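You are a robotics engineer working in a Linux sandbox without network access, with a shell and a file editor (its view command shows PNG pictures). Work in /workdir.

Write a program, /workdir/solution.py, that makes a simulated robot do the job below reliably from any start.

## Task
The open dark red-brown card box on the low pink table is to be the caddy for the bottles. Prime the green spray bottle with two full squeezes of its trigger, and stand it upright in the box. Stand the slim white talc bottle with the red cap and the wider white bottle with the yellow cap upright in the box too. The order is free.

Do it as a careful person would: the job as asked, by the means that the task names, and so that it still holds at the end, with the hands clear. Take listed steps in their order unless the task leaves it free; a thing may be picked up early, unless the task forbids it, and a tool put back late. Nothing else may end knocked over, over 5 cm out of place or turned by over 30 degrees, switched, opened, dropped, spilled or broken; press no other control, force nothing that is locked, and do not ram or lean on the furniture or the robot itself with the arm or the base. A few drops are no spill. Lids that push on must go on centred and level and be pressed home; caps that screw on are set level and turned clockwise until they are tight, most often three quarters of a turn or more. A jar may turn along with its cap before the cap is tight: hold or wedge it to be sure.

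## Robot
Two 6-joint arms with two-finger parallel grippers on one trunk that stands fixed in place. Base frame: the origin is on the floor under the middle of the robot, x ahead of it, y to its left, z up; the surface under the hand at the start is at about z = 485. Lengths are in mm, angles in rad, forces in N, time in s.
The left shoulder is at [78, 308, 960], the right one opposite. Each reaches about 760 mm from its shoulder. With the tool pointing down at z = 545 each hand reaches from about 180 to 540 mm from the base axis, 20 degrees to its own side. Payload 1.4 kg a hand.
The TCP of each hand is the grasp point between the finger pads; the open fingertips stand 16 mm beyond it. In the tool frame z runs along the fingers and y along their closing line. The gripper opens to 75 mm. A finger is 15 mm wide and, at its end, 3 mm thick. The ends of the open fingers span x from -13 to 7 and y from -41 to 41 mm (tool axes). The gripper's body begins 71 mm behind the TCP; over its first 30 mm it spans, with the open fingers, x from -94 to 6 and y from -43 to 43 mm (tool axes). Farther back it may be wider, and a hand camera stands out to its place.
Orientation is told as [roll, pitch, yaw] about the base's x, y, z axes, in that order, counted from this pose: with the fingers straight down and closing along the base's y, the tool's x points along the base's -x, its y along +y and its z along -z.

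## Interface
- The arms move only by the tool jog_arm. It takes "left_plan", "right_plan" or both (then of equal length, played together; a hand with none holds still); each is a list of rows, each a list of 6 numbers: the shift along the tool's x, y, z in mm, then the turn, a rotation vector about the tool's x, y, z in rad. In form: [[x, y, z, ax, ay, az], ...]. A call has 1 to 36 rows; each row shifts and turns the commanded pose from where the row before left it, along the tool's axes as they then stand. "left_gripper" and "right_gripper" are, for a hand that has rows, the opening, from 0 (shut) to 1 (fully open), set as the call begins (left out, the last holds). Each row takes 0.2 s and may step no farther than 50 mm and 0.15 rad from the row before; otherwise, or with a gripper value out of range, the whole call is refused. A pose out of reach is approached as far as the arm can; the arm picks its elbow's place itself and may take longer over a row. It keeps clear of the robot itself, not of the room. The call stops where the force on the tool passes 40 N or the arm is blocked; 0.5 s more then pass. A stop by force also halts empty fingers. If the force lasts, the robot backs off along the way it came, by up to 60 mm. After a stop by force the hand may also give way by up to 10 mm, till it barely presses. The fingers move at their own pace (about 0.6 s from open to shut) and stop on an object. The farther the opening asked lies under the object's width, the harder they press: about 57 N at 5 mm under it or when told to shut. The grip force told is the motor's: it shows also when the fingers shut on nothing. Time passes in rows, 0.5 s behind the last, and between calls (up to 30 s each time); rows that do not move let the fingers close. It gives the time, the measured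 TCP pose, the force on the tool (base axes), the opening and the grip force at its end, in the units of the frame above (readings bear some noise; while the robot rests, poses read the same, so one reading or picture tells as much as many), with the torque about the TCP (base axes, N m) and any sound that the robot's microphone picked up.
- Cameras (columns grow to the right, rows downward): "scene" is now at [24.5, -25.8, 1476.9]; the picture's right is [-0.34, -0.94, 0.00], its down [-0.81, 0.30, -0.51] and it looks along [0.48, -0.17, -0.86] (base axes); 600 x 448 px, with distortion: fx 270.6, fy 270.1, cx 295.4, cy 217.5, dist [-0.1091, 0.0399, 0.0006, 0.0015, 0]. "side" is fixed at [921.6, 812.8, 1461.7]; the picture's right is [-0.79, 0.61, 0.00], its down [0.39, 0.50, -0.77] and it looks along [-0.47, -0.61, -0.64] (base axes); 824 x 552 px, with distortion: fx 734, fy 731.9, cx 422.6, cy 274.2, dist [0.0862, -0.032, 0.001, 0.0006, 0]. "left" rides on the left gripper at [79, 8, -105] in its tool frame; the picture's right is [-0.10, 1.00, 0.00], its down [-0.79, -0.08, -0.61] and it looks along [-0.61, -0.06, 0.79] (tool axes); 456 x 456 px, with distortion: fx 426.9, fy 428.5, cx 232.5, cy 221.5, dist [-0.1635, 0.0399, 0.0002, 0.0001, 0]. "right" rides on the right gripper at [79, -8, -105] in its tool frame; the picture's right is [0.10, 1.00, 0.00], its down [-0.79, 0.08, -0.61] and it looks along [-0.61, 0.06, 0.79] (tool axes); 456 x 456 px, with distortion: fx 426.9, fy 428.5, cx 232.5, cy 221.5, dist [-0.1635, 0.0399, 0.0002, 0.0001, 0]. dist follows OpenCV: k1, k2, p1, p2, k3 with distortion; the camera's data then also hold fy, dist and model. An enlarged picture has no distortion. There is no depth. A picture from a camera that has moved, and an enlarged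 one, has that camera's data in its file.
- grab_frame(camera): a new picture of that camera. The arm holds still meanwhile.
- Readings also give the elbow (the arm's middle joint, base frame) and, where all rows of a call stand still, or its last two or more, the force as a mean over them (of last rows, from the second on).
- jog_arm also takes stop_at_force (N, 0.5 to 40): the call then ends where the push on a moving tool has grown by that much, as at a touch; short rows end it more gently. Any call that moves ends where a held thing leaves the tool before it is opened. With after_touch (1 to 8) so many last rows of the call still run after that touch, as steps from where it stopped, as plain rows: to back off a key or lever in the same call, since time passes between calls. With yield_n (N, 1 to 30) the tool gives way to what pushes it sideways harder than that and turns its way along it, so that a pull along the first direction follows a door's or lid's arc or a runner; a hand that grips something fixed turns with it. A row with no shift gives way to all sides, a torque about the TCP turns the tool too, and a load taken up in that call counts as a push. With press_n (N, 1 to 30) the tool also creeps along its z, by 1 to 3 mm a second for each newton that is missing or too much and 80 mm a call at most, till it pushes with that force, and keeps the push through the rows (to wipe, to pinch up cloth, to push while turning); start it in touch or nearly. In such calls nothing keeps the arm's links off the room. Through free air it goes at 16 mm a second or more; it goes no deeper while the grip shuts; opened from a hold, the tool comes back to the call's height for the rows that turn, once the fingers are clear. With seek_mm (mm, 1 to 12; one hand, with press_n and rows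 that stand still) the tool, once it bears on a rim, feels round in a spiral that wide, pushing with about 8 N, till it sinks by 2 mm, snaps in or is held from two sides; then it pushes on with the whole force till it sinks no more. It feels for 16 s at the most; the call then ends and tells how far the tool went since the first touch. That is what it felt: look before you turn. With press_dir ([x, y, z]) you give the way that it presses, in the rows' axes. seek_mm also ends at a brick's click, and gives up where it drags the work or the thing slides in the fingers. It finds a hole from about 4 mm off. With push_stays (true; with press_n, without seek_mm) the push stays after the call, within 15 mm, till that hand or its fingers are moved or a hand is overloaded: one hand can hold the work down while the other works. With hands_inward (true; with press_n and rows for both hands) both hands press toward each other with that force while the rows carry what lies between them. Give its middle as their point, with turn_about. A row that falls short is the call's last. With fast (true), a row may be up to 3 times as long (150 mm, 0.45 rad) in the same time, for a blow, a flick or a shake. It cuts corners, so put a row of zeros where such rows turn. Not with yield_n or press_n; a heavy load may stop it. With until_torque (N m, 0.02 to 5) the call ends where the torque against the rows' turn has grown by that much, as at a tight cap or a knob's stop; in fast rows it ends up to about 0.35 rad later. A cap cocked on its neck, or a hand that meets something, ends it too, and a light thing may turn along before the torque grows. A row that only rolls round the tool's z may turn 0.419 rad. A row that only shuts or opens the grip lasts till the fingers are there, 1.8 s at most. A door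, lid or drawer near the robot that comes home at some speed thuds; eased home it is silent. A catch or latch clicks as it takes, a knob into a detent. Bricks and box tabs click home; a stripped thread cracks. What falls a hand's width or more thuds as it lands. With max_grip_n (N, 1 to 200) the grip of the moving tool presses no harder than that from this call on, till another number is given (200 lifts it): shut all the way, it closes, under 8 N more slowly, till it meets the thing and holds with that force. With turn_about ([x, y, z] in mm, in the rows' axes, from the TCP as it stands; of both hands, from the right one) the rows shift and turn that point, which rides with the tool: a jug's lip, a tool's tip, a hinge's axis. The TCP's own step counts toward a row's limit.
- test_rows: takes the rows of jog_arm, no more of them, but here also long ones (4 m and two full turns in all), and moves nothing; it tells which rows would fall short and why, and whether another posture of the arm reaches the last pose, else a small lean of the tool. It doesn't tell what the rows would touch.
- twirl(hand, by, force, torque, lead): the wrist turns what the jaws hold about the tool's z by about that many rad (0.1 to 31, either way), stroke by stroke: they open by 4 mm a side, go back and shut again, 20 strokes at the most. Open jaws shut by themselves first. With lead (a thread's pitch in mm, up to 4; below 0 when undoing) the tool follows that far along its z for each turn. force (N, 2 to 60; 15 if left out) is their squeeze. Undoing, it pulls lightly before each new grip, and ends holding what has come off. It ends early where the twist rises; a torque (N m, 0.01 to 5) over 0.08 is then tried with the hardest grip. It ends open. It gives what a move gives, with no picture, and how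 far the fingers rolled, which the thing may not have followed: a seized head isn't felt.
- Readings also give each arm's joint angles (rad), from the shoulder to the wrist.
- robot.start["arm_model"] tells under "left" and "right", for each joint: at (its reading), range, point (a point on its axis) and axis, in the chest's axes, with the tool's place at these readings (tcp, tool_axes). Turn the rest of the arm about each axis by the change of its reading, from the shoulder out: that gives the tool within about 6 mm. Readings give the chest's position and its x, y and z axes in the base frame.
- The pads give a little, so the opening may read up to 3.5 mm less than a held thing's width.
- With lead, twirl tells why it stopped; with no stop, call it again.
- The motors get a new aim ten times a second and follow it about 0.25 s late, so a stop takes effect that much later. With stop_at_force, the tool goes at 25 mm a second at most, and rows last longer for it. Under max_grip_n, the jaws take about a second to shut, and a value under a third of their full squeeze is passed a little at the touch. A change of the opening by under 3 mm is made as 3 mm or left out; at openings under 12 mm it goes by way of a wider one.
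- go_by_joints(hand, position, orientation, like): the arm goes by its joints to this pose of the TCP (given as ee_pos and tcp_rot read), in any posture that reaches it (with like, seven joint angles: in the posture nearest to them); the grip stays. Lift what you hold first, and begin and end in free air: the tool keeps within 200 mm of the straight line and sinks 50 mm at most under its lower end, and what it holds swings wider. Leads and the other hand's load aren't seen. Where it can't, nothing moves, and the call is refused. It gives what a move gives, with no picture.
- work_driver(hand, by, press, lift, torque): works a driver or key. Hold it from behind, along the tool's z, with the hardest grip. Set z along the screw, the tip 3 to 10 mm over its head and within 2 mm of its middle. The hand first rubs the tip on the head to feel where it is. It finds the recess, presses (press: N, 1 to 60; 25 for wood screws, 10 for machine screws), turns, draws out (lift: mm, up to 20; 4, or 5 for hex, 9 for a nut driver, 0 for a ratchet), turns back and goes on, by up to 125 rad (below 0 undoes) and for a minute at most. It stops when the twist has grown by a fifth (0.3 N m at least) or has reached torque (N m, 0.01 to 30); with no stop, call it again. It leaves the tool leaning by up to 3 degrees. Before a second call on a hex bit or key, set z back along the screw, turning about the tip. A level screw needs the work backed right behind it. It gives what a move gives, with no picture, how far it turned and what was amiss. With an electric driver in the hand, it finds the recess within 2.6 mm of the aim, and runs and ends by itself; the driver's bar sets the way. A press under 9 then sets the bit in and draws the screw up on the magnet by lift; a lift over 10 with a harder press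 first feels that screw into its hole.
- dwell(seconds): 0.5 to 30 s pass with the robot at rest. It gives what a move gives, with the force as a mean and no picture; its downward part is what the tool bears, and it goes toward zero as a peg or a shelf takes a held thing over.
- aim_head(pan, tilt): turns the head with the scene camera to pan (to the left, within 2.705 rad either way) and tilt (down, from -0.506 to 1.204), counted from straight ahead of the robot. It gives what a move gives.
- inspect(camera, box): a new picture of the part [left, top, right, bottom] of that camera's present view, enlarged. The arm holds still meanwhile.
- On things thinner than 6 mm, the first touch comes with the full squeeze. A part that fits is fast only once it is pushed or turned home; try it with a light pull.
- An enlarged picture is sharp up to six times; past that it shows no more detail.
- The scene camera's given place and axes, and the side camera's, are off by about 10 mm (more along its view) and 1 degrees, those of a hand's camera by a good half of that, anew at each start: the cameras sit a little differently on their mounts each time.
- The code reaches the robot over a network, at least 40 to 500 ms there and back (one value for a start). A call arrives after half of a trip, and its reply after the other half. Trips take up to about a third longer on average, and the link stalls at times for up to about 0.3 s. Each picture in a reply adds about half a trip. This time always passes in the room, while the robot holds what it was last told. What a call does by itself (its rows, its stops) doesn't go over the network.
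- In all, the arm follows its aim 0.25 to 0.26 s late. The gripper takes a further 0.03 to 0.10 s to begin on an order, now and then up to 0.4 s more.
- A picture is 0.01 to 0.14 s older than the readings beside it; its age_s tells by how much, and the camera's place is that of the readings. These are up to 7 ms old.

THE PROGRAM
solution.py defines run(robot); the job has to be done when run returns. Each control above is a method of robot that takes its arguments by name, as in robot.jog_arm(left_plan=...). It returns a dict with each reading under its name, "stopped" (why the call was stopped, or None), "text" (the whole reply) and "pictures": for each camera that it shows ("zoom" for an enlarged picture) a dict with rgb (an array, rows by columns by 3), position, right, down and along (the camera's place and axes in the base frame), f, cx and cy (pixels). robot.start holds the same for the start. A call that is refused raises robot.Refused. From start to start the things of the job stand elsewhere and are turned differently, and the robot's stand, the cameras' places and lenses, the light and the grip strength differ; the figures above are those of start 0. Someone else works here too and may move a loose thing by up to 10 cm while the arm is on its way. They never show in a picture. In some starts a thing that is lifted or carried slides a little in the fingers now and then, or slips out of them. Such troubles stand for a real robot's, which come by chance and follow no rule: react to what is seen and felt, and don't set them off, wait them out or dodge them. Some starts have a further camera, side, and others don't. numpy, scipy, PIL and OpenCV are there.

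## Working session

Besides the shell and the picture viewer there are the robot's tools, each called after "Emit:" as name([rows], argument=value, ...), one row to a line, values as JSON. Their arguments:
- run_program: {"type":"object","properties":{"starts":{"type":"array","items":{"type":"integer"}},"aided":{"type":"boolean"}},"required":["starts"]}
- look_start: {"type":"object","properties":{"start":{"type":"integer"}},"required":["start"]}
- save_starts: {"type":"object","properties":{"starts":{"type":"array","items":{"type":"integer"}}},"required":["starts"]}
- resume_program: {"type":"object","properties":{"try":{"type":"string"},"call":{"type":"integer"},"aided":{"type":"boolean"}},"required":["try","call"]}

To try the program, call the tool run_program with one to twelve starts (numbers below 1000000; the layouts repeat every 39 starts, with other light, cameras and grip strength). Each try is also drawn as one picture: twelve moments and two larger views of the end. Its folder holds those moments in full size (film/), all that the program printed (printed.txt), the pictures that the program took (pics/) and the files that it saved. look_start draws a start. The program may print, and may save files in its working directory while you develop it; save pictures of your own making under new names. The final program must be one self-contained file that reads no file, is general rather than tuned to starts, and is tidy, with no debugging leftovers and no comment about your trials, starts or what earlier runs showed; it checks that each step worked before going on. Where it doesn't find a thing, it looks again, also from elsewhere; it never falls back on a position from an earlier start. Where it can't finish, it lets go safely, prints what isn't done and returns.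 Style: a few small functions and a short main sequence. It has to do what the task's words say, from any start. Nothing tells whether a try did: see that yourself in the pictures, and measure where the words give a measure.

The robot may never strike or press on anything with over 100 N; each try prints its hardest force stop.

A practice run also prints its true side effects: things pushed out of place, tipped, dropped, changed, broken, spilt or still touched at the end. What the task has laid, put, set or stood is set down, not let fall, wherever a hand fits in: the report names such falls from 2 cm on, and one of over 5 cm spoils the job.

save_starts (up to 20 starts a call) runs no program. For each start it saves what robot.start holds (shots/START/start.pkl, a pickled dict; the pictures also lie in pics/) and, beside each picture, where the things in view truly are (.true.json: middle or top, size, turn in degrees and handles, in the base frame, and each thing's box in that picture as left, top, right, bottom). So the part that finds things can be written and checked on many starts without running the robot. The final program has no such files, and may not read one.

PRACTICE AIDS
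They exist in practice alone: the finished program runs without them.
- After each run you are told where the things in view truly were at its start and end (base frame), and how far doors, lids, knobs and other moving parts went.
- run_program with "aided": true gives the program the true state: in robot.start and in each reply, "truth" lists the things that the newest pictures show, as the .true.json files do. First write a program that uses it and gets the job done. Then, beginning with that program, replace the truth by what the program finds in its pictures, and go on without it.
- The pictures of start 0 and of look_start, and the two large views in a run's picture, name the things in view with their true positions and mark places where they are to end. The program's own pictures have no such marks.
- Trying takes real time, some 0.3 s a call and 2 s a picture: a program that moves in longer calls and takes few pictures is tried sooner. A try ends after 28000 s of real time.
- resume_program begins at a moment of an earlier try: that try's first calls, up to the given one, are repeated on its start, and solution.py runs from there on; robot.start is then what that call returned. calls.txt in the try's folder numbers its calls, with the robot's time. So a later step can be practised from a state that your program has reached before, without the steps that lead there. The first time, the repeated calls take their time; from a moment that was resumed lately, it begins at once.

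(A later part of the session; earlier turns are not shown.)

```bash
cd /workdir; cat src/plan.py src/job.py
```

```text
# ---------------------------------------------------------------- choosing grasps, places and paths

# Upright prisms with rounded corners: middle x and z, half sizes, corner radius.
BULK = {
    "talc": [(0, 55, 0, 0, 55, 15)],
    "wide": [(0, 52, 0, 0, 52, 24), (0, 120, 0, 0, 16, 14)],
    "spray": [(0, 60, 14.5, 0, 60, 26), (-8, 170, 36, 0, 55, 14)],
    "box": [(0, 25, 73.5, 81, 25, 1.5)],
    "flask": [(0, 117, 0, 0, 117, 36)],
    "posy": [(0, 162, 0, 0, 46, 92), (0, 113, 0, 0, 113, 64)],
    "trunk": [(0, 860, 140, 410, 53, 30), (0, 420, 110, 380, 420, 10)],
    "shoulder": [(0, 130, 0, 0, 200, 75)],
    "other arm": [(-100, 200, 120, 0, 220, 110)],
}
# Balls (x, y, z, radius) that cover a shut finger, the rest of the hand, and each bottle below the fingers.
FINGER_BALLS = np.array([(0, 1.5, 10, 6), (-4, 1.5, -4, 8), (-2, 4, -24, 8), (-26, 3, -22, 8), (-4, 11, -48, 11),
                         (-30, 10, -46, 12), (-58, 5, -48, 11), (-45, 8, -72, 16), (-10, 8, -72, 15)])
BODY_BALLS = np.array([(x, y, -86, 17) for x in (-79, -9) for y in (-28, 0, 28)] + [
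    (-44, 0, -112, 40), (-44, 0, -166, 44), (15, 0, -128, 22), (52, 0, -125, 22), (88, 0, -116, 28)], float)
BALLS = {"talc": np.array([(0, 0, z, 15) for z in (12, 40, 66, 96)], float),
         "wide": np.array([(0, 0, z, 24) for z in (20, 50, 80)], float),
         "spray": np.array([(x, 0, z, 26) for z in (22, 66) for x in (-15, 15)] + [(0, 0, 125, 22), (-40, 0, 185, 20)], float)}
BOX_INSIDE, BOX_FLOOR, WALL_GAP = np.array([72.0, 79.5]), 4.0, 14.0
AMPLE, WRIST_JOINTS = np.array([0.1, 0.1, 0.3, 0.08, 0.1, 0.1]), np.array([0, 0, 0, 1, 1, 1])
CAMERA = np.array([79.0, 0.0, -105.0])
STAND_OFF, HOVER = 100, pose(75 * UP)
RELAY, TOO_DEAR = 10, 60

Grasp = namedtuple("Grasp", "pose away width opening cost overhang")
Step = namedtuple("Step", "action name hand grasp spin place")


def distance_to(name, T, points):
    x, y, z = np.tensordot(T[:3, :3].T, points - T[:3, 3], (1, -1))
    distances = []
    for mid_x, mid_z, half_x, half_y, half_z, radius in BULK[name]:
        ahead, aside = abs(x - mid_x) - half_x, abs(y) - half_y
        across = np.hypot(ahead.clip(0), aside.clip(0)) + np.maximum(ahead, aside).clip(None, 0)
        distances.append(np.maximum((abs(across) if name == "box" else across) - radius, abs(z - mid_z) - half_z))
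    return np.min(distances, 0)


def penalty(margin, ample):
    """1 for an ample margin, growing steeply as it shrinks."""
    return (ample / np.maximum(margin, ample / 100)) ** 2


def grasps(height, width, opening, tilts, headings=(0,), x=0, short=0, slant=0, cost=0, overhang=0):
    """Ways to put the pads on a point of a thing, with the tool's pose told in the thing's frame."""
    return [Grasp(pose([x, 0, height], tool_axes(*np.radians([heading, tilt]))) @ pose([5, 0, -short]),
                  np.array([slant, 0, -1]), width, opening, cost + (abs(tilt - 18) / 60) ** 2, overhang)
            for heading in headings for tilt in tilts]


TILTS, LOW_TILTS = (-60, -45, -30, -15, 0, 15, 30, 40, 50, 60, 70), (30, 40, 50, 60, 70, 80)
GRASPS = {
    "talc": grasps(86, 30, 58, TILTS) + grasps(99, 30, 58, LOW_TILTS, short=3, cost=2)
    + grasps(80, 30, 50, (-65, 55, 65, 75), short=7, cost=2),
    "wide": grasps(79, 45, 75, TILTS) + grasps(126, 28, 58, LOW_TILTS, short=3, cost=2),
    "spray": grasps(206, 22, 75, TILTS, (0, 180), slant=0.6, overhang=40)
    + grasps(148, 28, 48, (-85, -72, -55), (-90, -60, -30, 0, 30, 60, 90), short=3, cost=22, overhang=400)
    + grasps(150, 28, 48, (67, 78, 90), (90, 108, 180, 252, 270), short=3, cost=22, overhang=400),
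}
PINCHES = [grasp for height, tilt, cost in ((159, -85, 0), (159, -75, 0), (155, -63, 8), (155, 78, 1), (159, 90, 0))
           for grasp in grasps(height, 62, 75, [tilt], (90, -90), x=-14.5, short=7, cost=cost)]
# Turns about its axis by which a bottle may be put or taken; shutting on the spray's flat head turns it into line.
SPINS = {name: np.radians(np.arange(0, 360, 10 if name in ROUND else 360)) for name in BOTTLES}
TAKING_SPINS = SPINS | {"spray": np.radians([0, -15, 15, -28, 28, -37, 37, -44, 44])}


def askew_cost(grasp, spins):
    """The spray's head leaves the fingers the less room the more askew they come, above all from its nozzle's side."""
    overhang = grasp.overhang * (1 + 0.35 * grasp.pose[0, 2].clip(-0.5, 0.5))
    return penalty(26.5 - overhang * np.abs(np.sin(spins)), 16)


def spun(places, spins):
    return places[..., None, :, :] @ pose(rotation=about("z", spins))


class Layout:
    """The things on the table. It puts a cost on poses of the hands among them: the less room, the dearer."""

    def __init__(self, hands, things, spots, verge):
        self.hands, self.things, self.spots, self.verge = hands, things, np.array(spots), verge
        self.fence = ConvexHull([(0, 0), (100, 150), (100, -300), *spots]).equations

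    def clearance(self, hand, q, opening, ignore=None, carried=()):
        """The least gap between the arm and the things, the robot itself or the unknown room round the table."""
        finger = FINGER_BALLS + [0, opening / 2, 0, 0]
        balls = np.array([*finger, *finger * [1, -1, 1, 1], *BODY_BALLS, *carried])
        elbow, wrist, _ = arm_joints(hand.side, q)
        forearm = wrist[:, None] + np.array([[0], [0.25], [0.5]]) * (elbow - wrist)[:, None]
        points, as_read = (np.concatenate([apply(T, balls[:, :3]), forearm], 1) for T in (hand.tool(q), forward(hand.side, q)))
        other = next(other for other in self.hands if other is not hand)
        body = {"trunk": np.eye(4), "shoulder": pose(BASE[hand.side]), "other arm": pose(other.rest[:3, 3])}
        inside = self.verge - (points[..., :2] @ self.fence[:, :2].T + self.fence[:, 2]).max(-1)
        gaps = [points[..., 2] - TABLE, np.maximum(inside, points[..., 2] - TABLE - 320)]
        gaps += [distance_to(name, T, points) for name, T in self.things.items() if name != ignore]
        gaps += [distance_to(name, T, as_read) for name, T in body.items()]
        return (np.min(gaps, 0) - np.r_[balls[:, 3], 42, 38, 38]).min(-1)

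    def cost(self, hand, stages, ignore=None, carried=(), ample=18):
        """The cost of the worst of some stages: poses, the fingers' opening and how far the wrist may fall short."""
        joints = [hand.joints(poses) for poses, _, _ in stages]
        strain = np.max([penalty(hand.margins(q) + slack * WRIST_JOINTS, AMPLE).max(-1)
                         for q, (_, _, slack) in zip(joints, stages)], 0)
        crowding = np.zeros_like(strain)
        for q, (_, opening, _) in zip(joints, stages):
            able = strain + crowding < 2 * TOO_DEAR
            crowding[able] = np.maximum(crowding[able], penalty(self.clearance(hand, q[able], opening, ignore, carried), ample))
        return strain + crowding + 0.15 * (joints[0][..., 4:] ** 2).sum(-1)

    def grasp_cost(self, hand, name, grasp, poses):
        """The cost of coming to these poses along the fingers, and of rising from them with the bottle."""
        stages = [(poses @ pose(grasp.away * STAND_OFF * share), grasp.opening, 0.1 * share) for share in (0, 0.5, 1)]
        cost = self.cost(hand, stages + [(poses, grasp.width, 0), (HOVER @ poses, grasp.width, 0.03)], name)
        if name == "spray" and grasp.width < 40 and (able := cost < 2 * TOO_DEAR).any():
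            cost[able] += (hand.levers(hand.joints(poses[able])) ** 2 @ GIVE_UNDER_SPRAY / 58) ** 8
        return cost + 5 * sum(norm((poses - T) * [100, 100, 100, 1], axis=(-2, -1)) < 70 for T in hand.mishaps)

    def grasp_costs(self, name, places, choice, spins):
        """By place, hand, grasp and spin."""
        places = spun(places, spins)
        return np.array([[self.grasp_cost(hand, name, grasp, places @ grasp.pose) + grasp.cost + askew_cost(grasp, spins)
                          for grasp in choice] for hand in self.hands]).transpose(2, 0, 1, 3)

    def viewpoint(self, hand, point, lowest=0):
        """A pose from which the hand's camera sees the point well, past the fingers and what they hold."""
        heading, tilt, distance, aside = grid(np.radians(np.arange(0, 360, 15)), np.radians(np.arange(-30, 61, 10)),
                                              np.arange(280, 600, 50), (-0.27, 0.27) if hand.load else (0,))
        axes = tool_axes(heading, tilt)
        seen = CAMERA + distance[:, None] * (np.array([-0.42, 0, 0.9]) + np.outer(aside, [0, 1, 0]))
        poses = pose(point - (axes @ seen[..., None])[..., 0], axes)
        cost = self.cost(hand, [(poses, 75, 0)], None, hand.carried(), 50) + (distance / 250) ** 2 + ((tilt + 0.15) / 0.6) ** 2
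        sight_line = point + np.linspace(0.25, 1, 12)[:, None, None] * (apply(poses, CAMERA[None])[:, 0] - point)
        for name, T in {**self.things, "trunk": np.eye(4)}.items():
            cost += 4 * (1 - distance_to(name, T, sight_line).min(0) / 50).clip(0, 2) * (norm(T[:2, 3] - point[:2]) > 20)
        cost += 2 * hand.unease(poses) + np.maximum(lowest - poses[:, 2, 3], 0)
        require(cost.min() < 2 * TOO_DEAR, f"the {hand.side} hand has no viewpoint on {point[:2].round()}")
        return poses[np.argmin(cost)]

    def way(self, hand, goal):
        """Paths of joint angles to the goal, each with its least room: up and out as far as need be, across and down.

        A bottle is rather carried round things than high above them.
        """
        start, ways = hand.pose, []
        levels, detours = np.arange(min(start[2, 3], goal[2, 3]), 1000, 30), rings((0, 90), (0, 160))[::2] if hand.load else []
        for level, (least_x, detour) in product(levels, [(0, 0), (330, 0), (420, 0), *product([0], detours)]):
            above_start, above_goal = (pose(np.maximum(T[:3, 3], [least_x, -np.inf, level]), T[:3, :3]) for T in (start, goal))
            above_goal[:3, 3] += detour
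            rise, sink = hand.line(start, above_start), hand.line(above_goal, goal)
            for across in hand.sweeps(rise[-1], sink[0]):
                q = np.vstack([rise, across, sink])
                steps = norm(np.diff(q, axis=0) * [400, 400, 300, 200, 200, 60], axis=1)
                room = self.clearance(hand, q, hand.gap, None, hand.carried())
                unease = 1 + 60 * np.exp(-room / 14) + 300 * np.exp(-room.clip(0) / 4) + hand.unease(hand.tool(q))
                ways.append(((steps + (steps / 20) ** 2) @ unease[1:], room, (rise, across, sink)))
        _, room, paths = min(ways, key=lambda way: way[0])
        require(room.min() > min(room[0], room[-1], 5) - 10, f"the {hand.side} hand has no free way")
        return zip(paths, map(np.min, np.split(room, [len(paths[0]), -len(paths[2])])))

    def gaps(self, name, places, ignore):
        """The least gap between a bottle at each of the places and the other things."""
        points = apply(places, BALLS[name][:, :3])
        gaps = [distance_to(other, T, points) - BALLS[name][:, 3] for other, T in self.things.items() if other not in ignore]
        return np.min(gaps, (0, 2), initial=500) if gaps else np.full(len(places), 500)

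    def slots(self, name, last):
        """Places in the box and their costs; all but the last bottle keep near the walls."""
        radius = BALLS[name][0, 3]
        x, y, yaw = grid(*np.outer(BOX_INSIDE - radius - WALL_GAP, np.linspace(-1, 1, 9 if name == "spray" else 5)),
                         np.radians(np.arange(0, 360, 22.5 if name == "spray" else 360)))
        places = pose(np.c_[x, y, BOX_FLOOR + 0 * x], about("z", yaw))
        walls = (BOX_INSIDE - np.abs(apply(places, BALLS[name][:2, :3])[..., :2])).min(1) - radius
        places = self.things["box"] @ places
        cost = penalty(walls.min(1), 22) + penalty(self.gaps(name, places, [name, "box"]), 22)
        cost += 0 if last else (walls.sum(1) - 2 * WALL_GAP) / 3
        best = np.argsort(cost)[:min(400, (cost < 40).sum())]
        return places[best], cost[best]

    def stations(self, name):
        """Free places on the table, between where things stood, at which a bottle can be taken anew."""
        fence = ConvexHull(self.spots, qhull_options="QJ").equations
        x, y, yaw = grid(*(np.arange(low, high, 45) for low, high in zip(self.spots.min(0), self.spots.max(0))),
                         np.radians(np.arange(0, 360, 30 if name == "spray" else 360)))
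        places = pose(np.c_[x, y, TABLE + 0 * x], about("z", yaw))
        places = places[((np.c_[x, y] @ fence[:, :2].T + fence[:, 2]).max(1) < -5) & (x > 290)]
        if "box" in self.things:
            places = places[(np.abs((inv(self.things["box"]) @ places)[:, :2, 3]) > BOX_INSIDE).any(1)]
        cost = penalty(self.gaps(name, places, [name]), 35)
        return places[cost < 4], cost[cost < 4]

    def step(self, action, name, costs, place=None):
        hand, grasp, spin = np.unravel_index(np.argmin(costs), costs.shape)
        choice = PINCHES if action == "prime" else GRASPS[name]
        return Step(action, name, self.hands[hand], choice[grasp], pose(rotation=about("z", TAKING_SPINS[name][spin])), place)

    def routes(self, name, take, put, to_prime, stations, fees):
        """By slot, the costs of going on from where the bottle is and by way of each station; also those of the grips."""
        places = np.vstack([self.things[name][None], stations])
        grip = np.vstack([take.min(-1)[None], self.grasp_costs(name, stations, GRASPS[name], SPINS[name]).min(-1)])
        onward, pinch = (grip + put[:, None]).min((2, 3)), None
        if to_prime:
            pinch = self.grasp_costs(name, places, PINCHES, SPINS[name]) + 2 * TOO_DEAR * (places[:, 2:3, 2:3, None] < PLUMB)
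            relayed = (grip[1:] + (fees + onward[:, 1:])[..., None, None]).min(1, initial=np.inf)
            onward = pinch.min((1, 2, 3)) + (grip + np.minimum(put, relayed)[:, None]).min((2, 3))
        return onward + np.r_[0, fees + (grip[0] + grip[1:]).min((1, 2))], grip, pinch

    def ways_in(self, name, last, to_prime):
        """The cheapest ways to get a bottle to some different slots: cost, slot and first step."""
        (slots, slot_cost), (stations, fees) = self.slots(name, last), self.stations(name)
        take = self.grasp_costs(name, self.things[name][None], GRASPS[name], TAKING_SPINS[name])[0]
        put = self.grasp_costs(name, slots, GRASPS[name], SPINS[name]).min(-1) + slot_cost[:, None, None]
        costs, grip, pinch = self.routes(name, take, put, to_prime, stations[:0], fees[:0])
        if costs.min(initial=np.inf) > (24 if last else 14):
            costs, grip, pinch = self.routes(name, take, put, to_prime, stations, fees + RELAY)
        ways = []
        for slot in np.argsort(costs.min(1)):
            via = np.argmin(costs[slot])
            if costs[slot, via] < 1.5 * TOO_DEAR and all(norm(slots[slot, :2, 3] - way[1][:2, 3]) > 45 for way in ways):
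                if via:
                    step = self.step("shift", name, take + grip[via, ..., None], stations[via - 1])
                elif to_prime:
                    step = self.step("prime", name, pinch[0])
                else:
                    step = self.step("stow", name, take + put[slot, ..., None], inv(self.things["box"]) @ slots[slot])
                ways.append((costs[slot, via], slots[slot], step))
        return ways[:1 if last else 4]

    def plan(self, names, to_prime, bound=np.inf):
        """The cost of a good order and arrangement for the bottles that are left, and its first step."""
        best = (min(bound, 2 * TOO_DEAR * len(names)), None)
        for name in names:
            others = [other for other in names if other != name]
            for cost, slot, step in self.ways_in(name, not others, to_prime and name == "spray"):
                if cost + 3 * len(others) < best[0]:
                    after = Layout(self.hands, {**self.things, name: slot}, self.spots, self.verge)
                    cost += after.plan(others, to_prime, best[0] - cost)[0]
                    best = (cost, step) if cost < best[0] - 1e-6 else best
                if best[1] and best[0] < 14 * len(names):
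                    return best
        return best


# ---------------------------------------------------------------- the job

SQUEEZES, ROUNDS = 2, 16
UNDER_THE_TRUNK = [(220, -200), (190, -300), (240, 40)]
ELSEWHERE = [(380, -320), (300, 250), (500, -100), (550, 250)]
VERGES, OFF_THE_RIM = (125, 200), (0, 12, 22)


class Job:
    """What is known of the table and what has been done so far, with the steps that do the rest."""

    def __init__(self, robot):
        self.robot, self.hands = robot, [Hand(robot, side) for side in BASE]
        self.things, self.spots, self.verge, self.head_error = {}, [], VERGES[0], None
        self.squeezes, self.stowed, self.upset = 0, set(), set()
        self.unsearched, self.last_pick, self.taken_from = {"flask"}, None, None

    @property
    def layout(self):
        return Layout(self.hands, self.things, self.spots, self.verge)

    def travel(self, hand, goal):
        for path, room in self.layout.way(hand, goal):
            if np.ptp(path, axis=0).max() > 0.01:
                hand.follow(path, np.clip(room, 1.5 * SLOW, BRISK))
                require(apart(hand.pose, hand.tool(path[-1])) < 45, f"the {hand.side} hand doesn't get where it should")
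                hand.slide(hand.tool(path[-1]), within=6)

    def park(self, but=None):
        for hand in self.hands:
            if hand is not but and apart(hand.pose, hand.rest) > 50:
                self.travel(hand, hand.rest)

    def face(self, point, hand=None, lowest=0):
        """Bring a hand, the nearer one unless told, to a good viewpoint on the point; give that hand."""
        hand = hand or self.hands[int(point[1] < 100)]
        self.park(but=hand)
        self.travel(hand, self.layout.viewpoint(hand, np.maximum(point, [190, -np.inf, 0]), lowest))
        return hand

    def sees(self, hand, name, astray=3):
        """Whether the hand's camera finds the thing about where it should be; if so, its pose is updated."""
        T = hand.sight(name, self.things[name], astray)
        if T is not None:
            self.things[name] = T
        return T is not None

    def finds(self, hand, name):
        """The same, from a good viewpoint."""
        return self.sees(self.face(centre_of(self.things[name], name), hand), name)

    def overview(self):
        """The head camera's view of the table, its place corrected by how large the box looks."""
        self.park()
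        self.robot.aim_head(pan=0, tilt=1.15)
        camera = self.robot.start["pictures"]["scene"]
        middle, half = np.array([camera["cx"], camera["cy"]]), camera["f"] * np.array([0.66, 0.49])
        box = np.r_[np.maximum(middle - half, 0), np.minimum(middle + half, camera["rgb"].shape[1::-1])]
        view = View(self.robot.inspect(camera="scene", box=box.astype(int).tolist())["pictures"]["zoom"])
        view.hide(PLATE)
        if self.head_error is None and (found := detect(view, "box", next(stances("box")))):
            self.head_error = (TABLE - found.pose[2, 3]) / view.pose[2, 2]
        view.pose = view.pose @ pose([0, 0, self.head_error or 0])
        return view

    def note(self, name, T):
        self.things[name] = T
        if all(norm(T[:2, 3] - other) > 20 for other in self.spots):
            self.spots.append(T[:2, 3])

    def pin_down(self, name, view):
        """Settle where and how a thing stands from this view and a second, near one; forget it if it isn't there."""
        spotted = list(spot(view, name))
        guesses = spotted + [self.things[name]] if name in self.things else spotted
        if not guesses:
            return
        self.things[name] = guesses[0]
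        hand = self.face(np.mean([centre_of(T, name) for T in guesses], 0))
        views = view, hand.view()
        self.things[name] = max(guesses + list(spot(views[1], name)), key=lambda T: likelihood(views, name, T))
        if self.sees(hand, name, astray=20):
            self.note(name, self.things[name])
            if upright(self.things[name]):
                self.upset.discard(name)
        else:
            del self.things[name]

    def survey(self):
        """Map the table with the head camera, and with the hands' cameras where that doesn't do."""
        view, needed = self.overview(), {"box", *BOTTLES}
        seen = {name: next(spot(view, name), None) for name in SHAPES} | {"posy": detect_posy(view)}
        standing = {name: T for name, T in seen.items() if T is not None and upright(T)}
        for name, T in standing.items():
            self.note(name, T)
            if name in self.stowed and (tipped := leaning(view, name, T)) is not None:
                self.things[name] = tipped
                self.upset.add(name)
        for hand in self.hands:
            if hand.doubt is ERROR_SPREAD and "box" in standing:
                require(self.finds(hand, "box"), "the box isn't where it was")
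        for name in sorted(needed - set(standing) | self.upset):
            if name in self.upset or name not in self.things or not self.finds(None, name):
                self.pin_down(name, view)
        for points, sought in ((UNDER_THE_TRUNK, needed | self.unsearched), (ELSEWHERE, needed)):
            for x, y in points:
                if missing := sought - set(self.things):
                    view = self.face([x, y, TABLE + 100], lowest=TABLE + 350).view()
                    for name in sorted(missing):
                        self.pin_down(name, view)
        self.unsearched = set()

    def left_over(self):
        """The bottles that haven't been set down in the box, or don't stand there any more."""
        return [name for name in BOTTLES if name not in self.stowed or not {name, "box"} <= set(self.things) or not upright(self.things[name])
                or np.any(np.abs((inv(self.things["box"]) @ self.things[name])[:2, 3]) > BOX_INSIDE)]

    def next_step(self):
        """The first step of a plan for the bottles that are left; if need be, one in the box is moved for them."""
        known = [name for name in BOTTLES if {name, "box"} <= set(self.things)]
        names = [name for name in known if name in self.left_over()]
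        for more in [[]] + [[name] for name in known if names and name not in names]:
            for self.verge in VERGES:
                if step := self.layout.plan(names + more, self.squeezes < SQUEEZES)[1]:
                    return step
        return None

    def target(self, step):
        """The hand's pose for the step's grasp, on the bottle as it was last seen."""
        return self.things[step.name] @ step.spin @ step.grasp.pose

    def check_reach(self, step):
        cost = self.layout.grasp_cost(step.hand, step.name, step.grasp, self.target(step)[None])[0]
        require(cost < 2 * TOO_DEAR, f"the {TITLES[step.name]} is out of reach that way")

    def approach(self, step):
        """Come to within sight and a straight way of the grasp."""
        require(self.finds(step.hand, step.name), f"the {TITLES[step.name]} isn't where it was")
        self.check_reach(step)
        self.travel(step.hand, self.target(step) @ pose(step.grasp.away * STAND_OFF))

    def close_in(self, step, astray=3):
        """Bring the open fingers round the bottle, looking at it on the way."""
        hand, name, grasp = step.hand, step.name, step.grasp
        for back in (45, 0):
            require(self.sees(hand, name, astray), f"the {TITLES[name]} isn't where it was")
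            if back:
                self.check_reach(step)
                hand.grip(grasp.opening)
            goal, hand.way_out = (self.target(step) @ pose(grasp.away * far) for far in (back, STAND_OFF))
            hand.slide(goal, within=1.5)
            miss = step_between(goal, hand.pose)
            require(norm(miss[:3]) < 6 and norm(miss[3:]) < 0.1 + back / 500, f"the hand doesn't get to the {TITLES[name]}")

    def squeeze(self, hand):
        """Press the trigger home and let it go, the hand giving way so that the finger behind the collar stays put."""
        tailward = np.sign(dot(hand.pose[:3, 1], self.things["spray"][:3, 0]))
        hand.grip(65)
        hand.grip(0, force=30, aside=6 * tailward)
        pressed = hand.gap
        hand.grip(75, aside=-6 * tailward)
        require(40 < pressed < 55, f"the trigger wasn't pressed home: the fingers stopped {pressed:.0f} mm apart")

    def prime(self, step):
        self.approach(step)
        while self.squeezes < SQUEEZES:
            self.close_in(step, astray=10 if self.squeezes else 3)
            self.squeeze(step.hand)
            self.squeezes += 1
            step.hand.back_out()

    def pick(self, step):
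        hand, name, grasp = step.hand, step.name, step.grasp
        self.approach(step)
        self.close_in(step)
        miss = step_between(self.target(step), hand.pose) * [1, 0, 1, 0, 1, 0]
        hand.grip(0)
        require(abs(hand.gap - grasp.width) < 6, f"the fingers didn't get the {TITLES[name]}")
        self.last_pick, self.taken_from, lifted = grasp, self.things.pop(name), HOVER @ hand.pose
        self.stowed.discard(name)
        hand.take_up(name, inv(stepped(grasp.pose, miss)))
        hand.slide(lifted, within=8)

    def hover(self, hand, places, fees=0):
        """Carry the bottle to above the one of these places that suits the arm best, and give that place."""
        places = spun(places, SPINS[hand.load])
        costs = self.layout.grasp_cost(hand, hand.load, self.last_pick, places @ inv(hand.hold))
        require(costs.min(initial=np.inf) < 2 * TOO_DEAR, f"there is no room to put the {TITLES[hand.load]} down")
        costs += np.reshape(fees, (-1, 1)) + norm(places[..., :2, 3] - self.taken_from[:2, 3], axis=-1) / 50
        place = places.reshape(-1, 4, 4)[np.argmin(costs)]
        self.travel(hand, HOVER @ place @ inv(hand.hold))
        return place

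    def hover_over_box(self, hand, slot):
        """The same for a slot of the box, or for another one if that has turned out much harder to reach."""
        box, (others, fees) = self.things["box"], self.layout.slots(hand.load, last=False)
        return inv(box) @ self.hover(hand, np.vstack([box @ slot[None], others]), np.r_[0, fees + TOO_DEAR / 2])

    def set_down(self, hand, *places, leeway=30):
        """Let go of the bottle at the first of these places where it comes down all the way."""
        name = hand.load
        for place in places:
            goal = place @ inv(hand.hold)
            hand.slide(HOVER @ goal, within=3)
            if -20 < hand.lower(goal) < leeway:
                break
            hand.slide(HOVER @ goal, within=5)
            hand.check_hold(hand.view())
        else:
            raise Trouble(f"the {TITLES[name]} didn't come down where it should")
        hand.relax()
        hand.load, hand.way_out, self.things[name] = None, hand.pose @ pose(self.last_pick.away * STAND_OFF), place
        hand.grip(self.last_pick.opening)
        hand.back_out()
        require(self.sees(hand, name, astray=8), f"the {TITLES[name]} doesn't stand where it was put")

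    def shift(self, step):
        self.pick(step)
        place = self.hover(step.hand, step.place[None])
        step.hand.check_hold(step.hand.view())
        self.set_down(step.hand, place)

    def stow(self, step):
        """The heavy spray bottle would swing if the hand leant over to see the box, so it is looked at beforehand."""
        hand = step.hand
        require(self.finds(hand, "box"), "the box isn't where it was")
        self.pick(step)
        slot = self.hover_over_box(hand, step.place)
        if not self.sees(hand, "box") and step.name != "spray":
            require(self.finds(hand, "box"), "the box isn't where it was")
            slot = self.hover_over_box(hand, step.place)
        inward = -np.r_[slot[:2, 3], 0] / (norm(slot[:2, 3]) + 1)
        self.set_down(hand, *self.things["box"] @ pose(np.outer(OFF_THE_RIM, inward)) @ slot)
        self.stowed.add(step.name)

    def do(self, step):
        """Carry a step out. After a failure the bottle is looked at closely, and that grasp is less liked."""
        tried = self.target(step)
        try:
            getattr(self, step.action)(step)
        except (Trouble, ValueError, self.robot.Refused):
            step.hand.mishaps.append(tried)
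            step.hand.doubt = ERROR_SPREAD
            self.upset.add(step.name)
            raise

    def let_go(self):
        """Stand a held bottle on the table, and draw the hands away from the things."""
        for hand in self.hands:
            if hand.load:
                hand.grip(0)
                hand.slide(pose(40 * UP) @ hand.pose, within=8)
            if hand.load and hand.gap > 12:
                hand.check_hold(hand.view())
                self.set_down(hand, self.hover(hand, *self.layout.stations(hand.load)), leeway=80)
            hand.load = None
            if hand.gap < 73:
                hand.grip(min(hand.gap + 25, 75))
            hand.back_out()

    def report(self):
        if self.squeezes < SQUEEZES:
            print(f"Not done: the spray bottle has had {self.squeezes} of its {SQUEEZES} squeezes.")
        for name in self.left_over():
            print(f"Not done: the {TITLES[name]} hasn't been stood in the box.")


def attempt(robot, action):
    """Whether the action ran through; what went wrong is printed."""
    try:
        action()
    except (Trouble, ValueError, robot.Refused) as trouble:
        print("Trouble:", trouble)
        return False
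    return True


def run(robot):
    job = Job(robot)
    for _ in range(ROUNDS):
        if attempt(robot, job.let_go) and attempt(robot, job.survey):
            step = job.next_step()
            if step is None:
                break
            attempt(robot, lambda: job.do(step))
    if attempt(robot, job.let_go):
        attempt(robot, job.park)
    job.report()
```

```bash
cd /workdir; cat src/kin.py src/hand.py src/debug.py
```

```text
"""Prime the spray bottle and stand it, the talc bottle and the wide bottle upright in the card box.

The head camera maps the table. Each hand's own camera then guides that hand and teaches it how far its readings
are off. Grasps, places and paths are chosen among many candidates by their room and the joints' range.
Lengths are in mm, angles in rad; poses are 4 x 4 matrices, a thing's with its origin in the middle of its foot.
"""
from collections import namedtuple
from functools import reduce
from itertools import product

import cv2
import numpy as np
from numpy.linalg import inv, norm
from scipy.optimize import least_squares
from scipy.spatial import ConvexHull
from scipy.spatial.transform import Rotation

TABLE = 485.0
UP = np.array([0.0, 0.0, 1.0])
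TOOL_DOWN = np.diag([-1.0, 1.0, -1.0])


class Trouble(Exception):
    """A step didn't work out, and the table has to be looked at again."""


def require(condition, complaint):
    if not condition:
        raise Trouble(complaint)


# ---------------------------------------------------------------- poses and the arms' geometry

BASE = {"left": np.array([60.0, 300.0, 960.0]), "right": np.array([60.0, -300.0, 960.0])}
SHOULDER, UPPER, FORE, CRANK, WRIST = 20.0, 264.0, 252.2, 0.2402, 74.0
WRIST_TO_TCP = np.array([44.5, 0.0, 166.0])
LOW = np.array([-2.5, -1.49, 0.5, -1.49, -1.49, -2.01])
HIGH = np.array([2.5, 2.01, 3.0, 1.49, 1.49, 2.01])
SPARE_RANGE = 0.03


def turn(vector):
    vector = np.asarray(vector, float)
    return Rotation.from_rotvec(vector.reshape(-1, 3)).as_matrix().reshape(vector.shape + (3,))


def about(axis, angle):
    return turn(np.multiply.outer(angle, np.eye(3)["xyz".index(axis)]))


def pose(position=(0, 0, 0), rotation=np.eye(3)):
    position, rotation = np.asarray(position, float), np.asarray(rotation, float)
    T = np.zeros(np.broadcast_shapes(position.shape[:-1], rotation.shape[:-2]) + (4, 4))
    T[..., :3, :3], T[..., :3, 3], T[..., 3, 3] = rotation, position, 1
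    return T


def apply(T, points):
    return points @ np.swapaxes(T[..., :3, :3], -1, -2) + T[..., None, :3, 3]


def dot(a, b):
    return (a * b).sum(-1)


def grid(*axes):
    return [values.ravel() for values in np.meshgrid(*axes, indexing="ij")]


def step_between(A, B):
    D = inv(A) @ B
    return np.concatenate([D[..., :3, 3], Rotation.from_matrix(D[..., :3, :3]).as_rotvec()], -1)


def stepped(A, step):
    return A @ pose(step[..., :3], turn(step[..., 3:]))


def apart(A, B):
    """How far two poses differ, a turn counting as what it does at a hand's length."""
    step = step_between(A, B)
    return max(norm(step[:3]), 100 * norm(step[3:]))


def tool_axes(heading, tilt):
    """Fingers closing level and leaning from straight down toward the heading."""
    return about("z", heading) @ about("y", -tilt) @ TOOL_DOWN


def arm_joints(side, q):
    """Where the elbow and the two wrist joints are."""
    point, points = BASE[side] + about("z", q[..., 0]) @ [SHOULDER, 0, 0], []
    for length, angle in ((UPPER, q[..., 1]), (FORE, q[..., 1:3].sum(-1) - CRANK), (WRIST, q[..., 1:4].sum(-1))):
        point = point + length * np.stack([np.sin(angle) * np.cos(q[..., 0]), np.sin(angle) * np.sin(q[..., 0]),
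                                           np.cos(angle)], -1)
        points.append(point)
    return points


def forward(side, q):
    R = about("z", q[..., 0]) @ about("y", q[..., 1:4].sum(-1)) @ about("x", -q[..., 4]) @ about("z", q[..., 5])
    return pose(arm_joints(side, q)[-1] + R @ WRIST_TO_TCP, R)


def inverse(side, T):
    """The joint angles for tool poses; the elbow comes out straight where they are out of reach."""
    x, z = T[..., :3, 0], T[..., :3, 2]
    w = T[..., :3, 3] - T[..., :3, :3] @ WRIST_TO_TCP - BASE[side]
    swing = np.arctan2(w[..., 1], w[..., 0])
    out = np.stack([np.cos(swing), np.sin(swing), 0 * swing], -1)
    pitch = np.arctan2(dot(z, out), z[..., 2]) % (2 * np.pi)
    r = dot(w, out) - SHOULDER - WRIST * np.sin(pitch)
    h = w[..., 2] - WRIST * np.cos(pitch)
    bend = np.arccos(np.clip((r * r + h * h - UPPER ** 2 - FORE ** 2) / (2 * UPPER * FORE), -1, 1))
    lift = np.arctan2(r, h) - np.arctan2(FORE * np.sin(bend), UPPER + FORE * np.cos(bend))
    unrolled = out * np.cos(pitch)[..., None] - UP * np.sin(pitch)[..., None]
    roll = np.arctan2(dot(x, np.cross(z, unrolled)), dot(x, unrolled))
    yaw = np.arcsin(np.clip(dot(z, np.cross(UP, out)), -1, 1))
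    return np.stack([swing, lift, bend + CRANK, pitch - lift - bend - CRANK, yaw, roll], -1)


def read_pose(reply, side):
    return pose(reply[side + "_ee_pos"], Rotation.from_euler("xyz", reply[side + "_tcp_rot"]).as_matrix() @ TOOL_DOWN)


# ---------------------------------------------------------------- one hand

ERROR_SPREAD = np.diag([0.015, 0.015, 0.02, 0.045, 0.045, 0.045, 15, 15, 5]) ** 2
ERROR_DRIFT = np.diag([0.002, 0.002, 0.002, 0.005, 0.005, 0.005, 2, 2, 1.2]) ** 2
FRICTION = np.array([0.003, 0.01, 0.004, 0.004, 0.005, 0.004])
GIVE_UNDER_SPRAY = np.array([0, 0.07, 0.1, 0.53, 0.55, 0.4]) / 1000  # rad for each mm of lever
BRISK, SLOW = 40, 14


class Hand:
    """One arm with its gripper and camera. Its error is six joint offsets and a shift, learnt from the pictures."""

    def __init__(self, robot, side):
        self.robot, self.side = robot, side
        self.reading, self.gap = read_pose(robot.start, side), robot.start[side + "_finger_gap"]
        self.aim, self.drag = self.reading, np.zeros(6)
        self.error, self.doubt, self.learnt_at = np.zeros(9), ERROR_SPREAD, self.q
        self.low, self.high = LOW, HIGH
        view = View(robot.start["pictures"][side])
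        self.camera = view.pose = inv(self.reading) @ view.pose
        self.finger_maps, self.mount = finger_edges(view), np.eye(4)
        self.load = self.hold = self.way_out = None
        self.mishaps = []
        self.rest = pose([330, 1.4 * BASE[side][1], 920], TOOL_DOWN)

    def joints(self, T):
        return inverse(self.side, pose(-self.error[6:]) @ T) - self.error[:6]

    def tool(self, q, change=0):
        error = self.error + change
        return pose(error[6:]) @ forward(self.side, q + error[:6])

    @property
    def q(self):
        return inverse(self.side, self.reading)

    @property
    def pose(self):
        return self.tool(self.q)

    def margins(self, q):
        return np.minimum(q - self.low, self.high - q)

    def note_ends(self, text):
        """A joint whose reading is off meets its end early; from then on it is kept short of that."""
        q, ended = self.q, np.array([f"joint {number} at its end" in text for number in range(1, 7)])
        self.low = np.where(ended & (q < LOW + 0.25), q + SPARE_RANGE, self.low)
        self.high = np.where(ended & (q > HIGH - 0.25), q - SPARE_RANGE, self.high)

    def reach(self, poses):
        """Joint angles for poses; where a joint is at its end, the position is kept rather than the turn."""
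        wanted, weights = self.joints(poses), np.array([1, 1, 1, 40, 40, 40])
        q = wanted.clip(self.low, self.high)
        for _ in range(4 if (q != wanted).any() else 0):
            tool = self.tool(q)
            slopes = np.stack([step_between(tool, self.tool(q + change)) * weights / 1e-4 for change in 1e-4 * np.eye(6)], -1)
            slopes *= ((q > self.low) & (q < self.high))[..., None, :]
            change = np.linalg.pinv(slopes) @ (step_between(tool, poses) * weights)[..., None]
            q = (q + change[..., 0].clip(-0.2, 0.2)).clip(self.low, self.high)
        return q

    def levers(self, q, point=(0, 0, 0, 1)):
        """By how many mm each joint lifts a point of the hand for a rad."""
        return np.stack([(self.tool(q + change) - self.tool(q))[..., 2, :] @ point / 1e-4 for change in 1e-4 * np.eye(6)], -1)

    def give(self, q):
        """How far the joints give under the load; only the spray bottle is heavy enough to count."""
        return GIVE_UNDER_SPRAY * self.levers(q, self.hold @ [0, 0, 70, 1]) if self.load == "spray" else 0 * q

    def borne(self):
        """The joint angles that the arm has to be told to stay where it is with its load."""
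        return self.q + self.drag + self.give(self.q)

    def jog(self, rows, **options):
        """Play rows, and keep account of the pose that the arm has been told."""
        for part in np.split(np.array(rows, float), range(36, len(rows), 36)):
            reply = self.robot.jog_arm(**{self.side + "_plan": part.tolist()}, **options)
            cut_short = reply["stopped"] or "out of reach" in reply["text"]
            at_rest = self.robot.dwell(seconds=1.5) if cut_short else reply
            self.reading, self.gap = read_pose(at_rest, self.side), at_rest[self.side + "_finger_gap"]
            self.aim = forward(self.side, self.borne()) if cut_short or not self.load else reduce(stepped, part, self.aim)
            require(not reply["stopped"], f"the {self.side} arm was stopped: {reply['stopped']}")
            if cut_short:
                self.note_ends(reply["text"])
                break

    def grip(self, gap, force=200, aside=0):
        """Set the fingers' gap, while the hand moves aside along their closing line."""
        rows = [[0, aside / 2, 0, 0, 0, 0]] * 2 + [[0] * 6] * (5 if gap == 0 else 2)
        self.jog(rows, max_grip_n=force, **{self.side + "_gripper": gap / 75})

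    def line(self, A, B):
        """Joint angles along the straight way between two poses, as far as the joints go."""
        return self.reach(stepped(A, np.linspace(0, 1, 20)[:, None] * step_between(A, B)))

    def sweeps(self, first, last):
        """Joint angles on an easy arc between two postures and, if there is one, on an arc that steadies the load."""
        path = np.linspace(first, last, 50)
        yield path
        if self.load:
            poses = self.tool(path)
            axis = (poses @ self.hold)[:, :3, 2]
            wanted = np.linspace(axis[0], axis[-1], len(path))
            poses[:, :3, :3] = turn(np.cross(axis, wanted / norm(wanted, axis=1, keepdims=True))) @ poses[:, :3, :3]
            path = self.joints(poses)
            if self.margins(path).min() > -SPARE_RANGE and np.abs(np.diff(path, axis=0)).max() < 0.2:
                yield path

    def unease(self, poses):
        """The cost of a held bottle leaning and being high over the table at these poses of the hand."""
        if not self.load:
            return 0
        _, _, plumb, z = (poses @ self.hold)[:, 2].T
        return 12 * (1 - plumb) + ((z - TABLE) / 100) ** 2

    def carried(self):
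        """The balls that cover the held bottle, in the tool's frame."""
        return np.c_[apply(self.hold, BALLS[self.load][:, :3]), BALLS[self.load][:, 3]] if self.load else ()

    def follow(self, path, pace):
        """Run along a path of joint angles, the command leading by what the load and the joints' friction take up."""
        leads, commands = inverse(self.side, self.aim) - self.borne() + self.give(path), []
        for q, lead, change in zip(path, leads, np.diff(path, axis=0, prepend=[self.q])):
            self.drag = (self.drag + 1.5 * change).clip(-FRICTION, FRICTION)
            commands.append(q + lead + self.drag)
        if apart(self.tool(commands[-1]), self.tool(path[-1])) > 62:
            # An arm that ends far behind its command counts as blocked, so friction is left to hold it up.
            self.drag, pace = -FRICTION * np.tanh(leads[-1] / 0.02), pace / 2
            commands.append(path[-1] + leads[-1] + self.drag)
        self.command(commands, pace)

    def take_up(self, name, hold):
        """Begin to bear a bottle that the fingers have shut on."""
        self.load, self.hold, self.way_out = name, hold, None
        self.command([self.q + 0.8 * (self.borne() - self.q)], SLOW)

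    def relax(self):
        """Take the command back to where the arm is, so that it bears no load and won't spring up without one."""
        self.drag = np.zeros(6)
        self.command([self.q], SLOW / 2)

    def command(self, path, pace):
        """Tell the arm a path of joint angles, easing in and out, at up to pace mm a row."""
        path = np.vstack([inverse(self.side, self.aim), np.clip(path, self.low - SPARE_RANGE, self.high + SPARE_RANGE)])
        steps = step_between(forward(self.side, path[:-1]), forward(self.side, path[1:]))
        effort = np.r_[0, np.maximum(norm(steps[:, :3], axis=1), 330 * norm(steps[:, 3:], axis=1)).cumsum()] / pace
        eased = effort[-1] * (1 - np.cos(np.linspace(0, np.pi, int(1.6 * effort[-1]) + 2))) / 2
        poses = forward(self.side, np.stack([np.interp(eased, effort, q) for q in path.T], 1))
        self.jog(step_between(poses[:-1], poses[1:]))

    def slide(self, goal, within=2.0):
        """Go straight to the goal, then make up for what the soft joints fall short of it."""
        goal = self.tool(self.reach(goal))
        for count in range(6):
            if apart(self.pose, goal) < within + 0.6 * count:
                break
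            self.follow(self.line(self.pose, goal), SLOW)

    def back_out(self):
        """Draw the fingers away from a bottle that they are round, and open them fully."""
        goal, self.way_out = self.way_out, None
        if goal is not None:
            self.slide(goal, within=8)
        if self.gap < 73:
            self.grip(75)

    def lower(self, goal):
        """Sink in steps toward the goal until the hand follows no more, and give how far above the goal that was."""
        short = 0.0
        for count in range(40):
            height = self.pose[2, 3] - goal[2, 3]
            step = 10 if height > 22 else 4
            self.follow(self.line(self.pose, pose(UP * (height - step)) @ goal), SLOW)
            sunk = height - (self.pose[2, 3] - goal[2, 3])
            short = short + step - sunk if count and sunk < 0.6 * step else 0
            if short > 1.3 * step or height - sunk < -25:
                break
        return self.pose[2, 3] - goal[2, 3]

    def view(self):
        """A picture from the hand's camera, whose seat is checked against the open fingertips in it."""
        view = View(self.robot.grab_frame(camera=self.side)["pictures"][self.side])
        self.reading, view.pose = view.pose @ inv(self.camera), self.camera
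        if self.gap > 73:
            self.finger_maps = self.finger_maps + finger_edges(view)
            self.mount = mount_correction(view, self.finger_maps)
        view.pose = self.mount @ self.camera
        jaw = JAW - [0, (75 - self.gap) / 2, 0]
        view.hide(jaw, jaw * [1, -1, 1], PALM)
        view.pose = self.pose @ view.pose
        return view

    def check_hold(self, view):
        """See whether the held bottle has slid down or clearly swung between the pads, and blank it out of the view."""
        T, hinge, pads = self.pose @ self.hold, self.pose[:3, 1], self.pose[:3, 3]
        slide, swing = np.r_[12 * T[:3, 2], 0, 0, 0], 0.2 * np.r_[np.cross(hinge, centre_of(T, self.load) - pads), hinge]
        spread = np.diag([1.5, 1.5, 1.5, 0.01, 0.01, 0.01]) ** 2 + np.outer(slide, slide)
        slid, swung = track(view, self.load, T, spread), track(view, self.load, T, spread + np.outer(swing, swing))
        found = swung if swung.match > slid.match + 0.11 and norm(swung.move[3:]) > 0.1 else slid
        if found.match > CLEAR_MATCH:
            self.hold = inv(self.pose) @ found.pose
        view.hide(*(apply(self.pose @ self.hold, part) for _, part in SHAPES[self.load]))

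    def sight(self, name, T, astray):
        """Look for a thing that should be near T. Learn the arm's error from it and give its pose, or None."""
        view, centre, before = self.view(), centre_of(T, name), self.pose
        if self.load:
            self.check_hold(view)
        carried = inv(before) @ pose(centre)
        effect = np.stack([step_between(self.tool(self.q, change) @ carried, pose(centre)) / 1e-4
                           for change in 1e-4 * np.eye(9)], 1)
        doubt = self.doubt + ERROR_DRIFT * (1 + 5 * min(norm(self.q - self.learnt_at), 1.5))
        spread = effect @ doubt @ effect.T + looseness(name, T, astray)
        found = track(view, name, T, spread)
        if found.match < LEAST_MATCH or found.move @ inv(spread) @ found.move > 30:
            return None
        gain = doubt @ effect.T @ inv(spread)
        self.error, self.doubt = self.error + gain @ found.move, doubt - gain @ (spread - found.spread) @ gain.T
        self.learnt_at = self.q
        return resting(self.pose @ inv(before) @ found.pose, name, lowest(T, name))


# ======== development only
import pickle,time
np.set_printoptions(suppress=True,linewidth=200,precision=1)
_N={'talc':'talc bottle','wide':'micellar water bottle','box':'keepsake box','spray':'water spray bottle','flask':'vacuum flask','posy':'white silk posy'}
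class _D: n=0;truth={};t=0;pics=[];calls=0;last=None;trig=None
def _log(*a): open('log.txt','a').write('%4d %5.0f '%(_D.calls,_D.t)+' '.join(str(x) for x in a)+'\n')
def _draw(v,items,tag):
    im=(255*(v.rgb/255.)**.75).astype(np.uint8)
    for n,T,c in items:
        if n in SHAPES:
            for p in v.project(rim(v,n,T)[0]): cv2.circle(im,tuple(p.round().astype(int).tolist()),1 if c[0]==0 else 0,c,-1)
        else: cv2.polylines(im,[(v.project(outline(v,apply(T,rings((165,80)))))*16).round().astype(np.int32)],True,c,1,cv2.LINE_AA,4)
    _D.n+=1;cv2.putText(im,'%d %s'%(_D.n,tag),(4,16),0,.5,(255,255,0),1)
    cv2.imwrite('v%02d.jpg'%_D.n,im[...,::-1])
class _Robot:
    def __init__(s,r): s.r=r;s.start=r.start;s.Refused=r.Refused
    def __getattr__(s,k):
        def f(**a):
            r=getattr(s.r,k)(**a);_D.calls+=1;_D.t=r.get('t',_D.t) or _D.t
            if k=='jog_arm': _D.last=r
            for t in r.get('truth') or []: _D.truth[t['name']]=t
            if r.get('stopped'): _log('STOPPED',r['stopped'][:90],[(s,r[s+'_ee_pos'],r[s+'_finger_gap']) for s in BASE],[l for l in r['text'].split('\n') if 'sound' in l or 'thud' in l])
            elif 'thud' in r['text'] or 'short' in r['text'] or 'sound' in r['text']: _log('TEXT',[l[:200] for l in r['text'].split('\n') if 'thud' in l or 'short' in l or 'sound' in l])
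            if r.get('pictures'): _D.pic=list(r['pictures'].values())[0]
            return r
        return f
def _wrap(cls,name):
    def deco(g):
        f=getattr(cls,name);setattr(cls,name,lambda *a,**k:g(f,*a,**k))
    return deco
_track=track
def track(view,name,T,spread):
    out=_track(view,name,T,spread);_D.fit=(view,name,T,spread,out);return out
def _err(n,T):
    t=_D.truth.get(_N[n])
    if not t: return '' if upright(T) else 'LEAN %.0f'%np.degrees(np.arccos(T[2,2]))
    c=apply(T,np.array([[-8.3*(n=='spray'),0,{'spray':112,'talc':55,'wide':68}.get(n,0)]]))[0,:2]
    return 'err %s'%(c-t['centre'][:2])+(' yaw %.0f'%((np.degrees(np.arctan2(T[1,0],T[0,0]))-t['yaw']+90)%180-90) if n in('box','spray') else '')+('' if upright(T) else ' LEAN %.0f'%np.degrees(np.arccos(T[2,2])))
def _lean(n):
    a,b=_D.truth.get(_N[n]),_D.truth.get({'talc':'talc bottle cap','wide':'lid','spray':'water spray bottle trigger'}[n])
    if not(a and b): return '?'
    d=np.subtract(b['centre'],a['centre'])
    return 'z %.0f '%(a['centre'][2]-TABLE-{'talc':53,'wide':66,'spray':112}[n])+('%.0f deg'%(np.degrees(np.arctan2(norm(d[:2]),d[2]))-24.5*(n=='spray')))
@_wrap(Hand,'check_hold')
def _(f,h,view):
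    H=h.hold;hid=view.hidden.copy();f(h,view);v,n,T0,S,F=_D.fit;hid,view.hidden=view.hidden,hid
    _draw(v,[(n,T0,(255,0,255)),(n,F.pose,(0,255,255))],'hold q%.2f'%F.match)
    pickle.dump((_D.pic,v.pose,n,T0,S,h.gap,h.load,v.hidden),open('s%02d.pkl'%_D.n,'wb'));view.hidden=hid
    d=step_between(inv(H),inv(F.pose)@h.pose)
    _log(' hold',_D.n,n,'q %.2f m %.1f'%(F.match,F.move@inv(S)@F.move),d[:3],np.degrees(d[3:]),'gap',h.gap)
@_wrap(Hand,'sight')
def _(f,h,name,T,*a,**k):
    R=f(h,name,T,*a,**k)
    v,n,T0,S,(T1,x,c,q)=_D.fit
    _draw(v,[(name,T0,(255,0,255)),(name,T1,(0,255,255))],'%s %s q%.2f'%(h.side,name,q))
    pickle.dump((_D.pic,v.pose,name,T0,S,h.gap,h.load,v.hidden),open('s%02d.pkl'%_D.n,'wb'))
    _log(' sight',_D.n,h.side[0],name,'UNSEEN' if R is None else '','q %.2f m %.1f s %.1f'%(q,x@inv(S)@x,np.sqrt(np.linalg.eigvalsh(c[:2,:2]).max())),x[:3],np.degrees(x[3:]),'E',np.degrees(h.error[:6]),h.error[6:],_err(name,T if R is None else R))
    return R
@_wrap(Job,'overview')
def _(f,j):
    v=f(j);_D.over=(v,_D.pic,dict(_D.truth));return v
@_wrap(Job,'pin_down')
def _(f,j,name,view):
    pic=_D.over[1] if view is _D.over[0] else _D.pic;n=_D.n
    f(j,name,view)
    if _D.n>n:
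        _draw(view,[(name,T,(0,255,255)) for T in spot(view,name)],'first '+name);pickle.dump((pic,view.pose,dict(_D.truth),view.hidden),open('n%02d.pkl'%_D.n,'wb'))
    _log('pin',_D.n,name,name in j.things and (j.things[name][:2,3].round(),_err(name,j.things[name])))
@_wrap(Job,'survey')
def _(f,j):
    f(j);view,pic,truth=_D.over
    _draw(view,[(n,T,(0,255,255)) for n,T in j.things.items()],'map')
    pickle.dump((pic,view.pose,truth,view.hidden),open('n%02d.pkl'%_D.n,'wb'))
    _log('map',_D.n,*['|%s %s %s'%(n,T[:2,3].round(),_err(n,T)) for n,T in j.things.items()])
def _desc(h,T):
    return '%s t%.0f h%.0f z%.0f'%(h.side[0],np.degrees(np.arctan2(-T[2,0],-T[2,2])),np.degrees((np.arctan2(-T[0,1],T[1,1])-np.arctan2(*(T[:3,3]-BASE[h.side])[1::-1])+np.pi)%(2*np.pi)-np.pi),T[2,3]-TABLE)
@_wrap(Job,'next_step')
def _(f,j):
    t=time.process_time();st=f(j)
    _log('STEP %.0fs'%(time.process_time()-t),st and '%s %s %s'%(st.action,st.name,_desc(st.hand,j.target(st))+(' askew %.0f'%np.degrees(np.arctan2(st.spin[1,0],st.spin[0,0])) if st.name=='spray' else '')));return st
@_wrap(Job,'close_in')
def _(f,j,st,**k):
    f(j,st,**k);h,name=st.hand,st.name
    _log(' at',step_between(j.target(st),h.pose)[:3]);_draw(_raw(h),[(name,j.things[name],(0,255,255))],'at')
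def _raw(h):
    v=View(h.robot.grab_frame(camera=h.side)['pictures'][h.side]);v.pose=h.pose@h.mount@h.camera;return v
@_wrap(Hand,'grip')
def _(f,h,gap,*a,**k):
    f(h,gap,*a,**k)
    if gap==0:
        _draw(_raw(h),[],'shut %.1f'%h.gap)
        _log(' grip',h.gap,_D.last[h.side+'_gripper_force'],'trig',_D.truth.get('water spray bottle trigger',{}).get('now'))
@_wrap(Hand,'lower')
def _(f,h,goal,*a,**k):
    tr=[];fo=h.follow
    def g(*a): fo(*a);tr.append('%.0f/%.0f'%(h.pose[2,3]-goal[2,3],_D.last[h.side+'_wrist_force'][2]))
    h.follow=g
    try: r=f(h,goal,*a,**k);tr.append('-> %.0f'%r)
    finally: del h.follow;_log(' lower',_desc(h,goal),*tr,'xy',(h.pose-goal)[:2,3],'gap',h.gap)
    _draw(_raw(h),[],'down');_log(' lean',_lean(h.load));return r
@_wrap(Hand,'follow')
def _(f,h,path,pace):
    f(h,path,pace)
    open('lead.txt','a').write('%d %s %.0f q %s lead %s miss %s\n'%(_D.calls,h.side[0],pace,h.q.round(2).tolist(),(1000*(inverse(h.side,h.aim)-h.q)).round().astype(int).tolist(),step_between(h.tool(path[-1]),h.pose)[:3]))
_way=Layout.way
def _w(L,h,goal):
    t=time.process_time();w=list(_way(L,h,goal));_log('  way',h.side[0],h.load,_desc(h,goal),goal[:2,3].round(),'room',[round(r) for _,r in w],('lean %.0f foot %.0f'%(np.degrees(np.arccos(min((h.tool(p)@h.hold)[:,2,2].min() for p,_ in w).clip(-1,1))),max((h.tool(p)@h.hold)[:,2,3].max() for p,_ in w)-TABLE) if h.load else ''),'%.1fs'%(time.process_time()-t));return w
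Layout.way=_w
@_wrap(Job,'set_down')
def _(f,j,*a,**k):
    _D.job=j;f(j,*a,**k)
@_wrap(Hand,'lower')
def _(f,h,goal):
    r=f(h,goal);n=h.load
    if 'keepsake box' in _D.truth and _N[n] in _D.truth and 'box' in _D.job.things:
        p=np.array([[-8.3*(n=='spray'),0,{'spray':112,'talc':55,'wide':68}[n]]])
        _log('ABS',n,_desc(h,goal),np.subtract(_D.truth[_N[n]]['centre'],_D.truth['keepsake box']['centre'])[:2]-apply(h.pose@h.hold,p)[0,:2]+_D.job.things['box'][:2,3])
    return r
_require=require
def require(c,m):
    if not c: _log('TROUBLE',m)
    _require(c,m)
_run=run
def run(robot):
    _run(_Robot(robot));_log('END')
```

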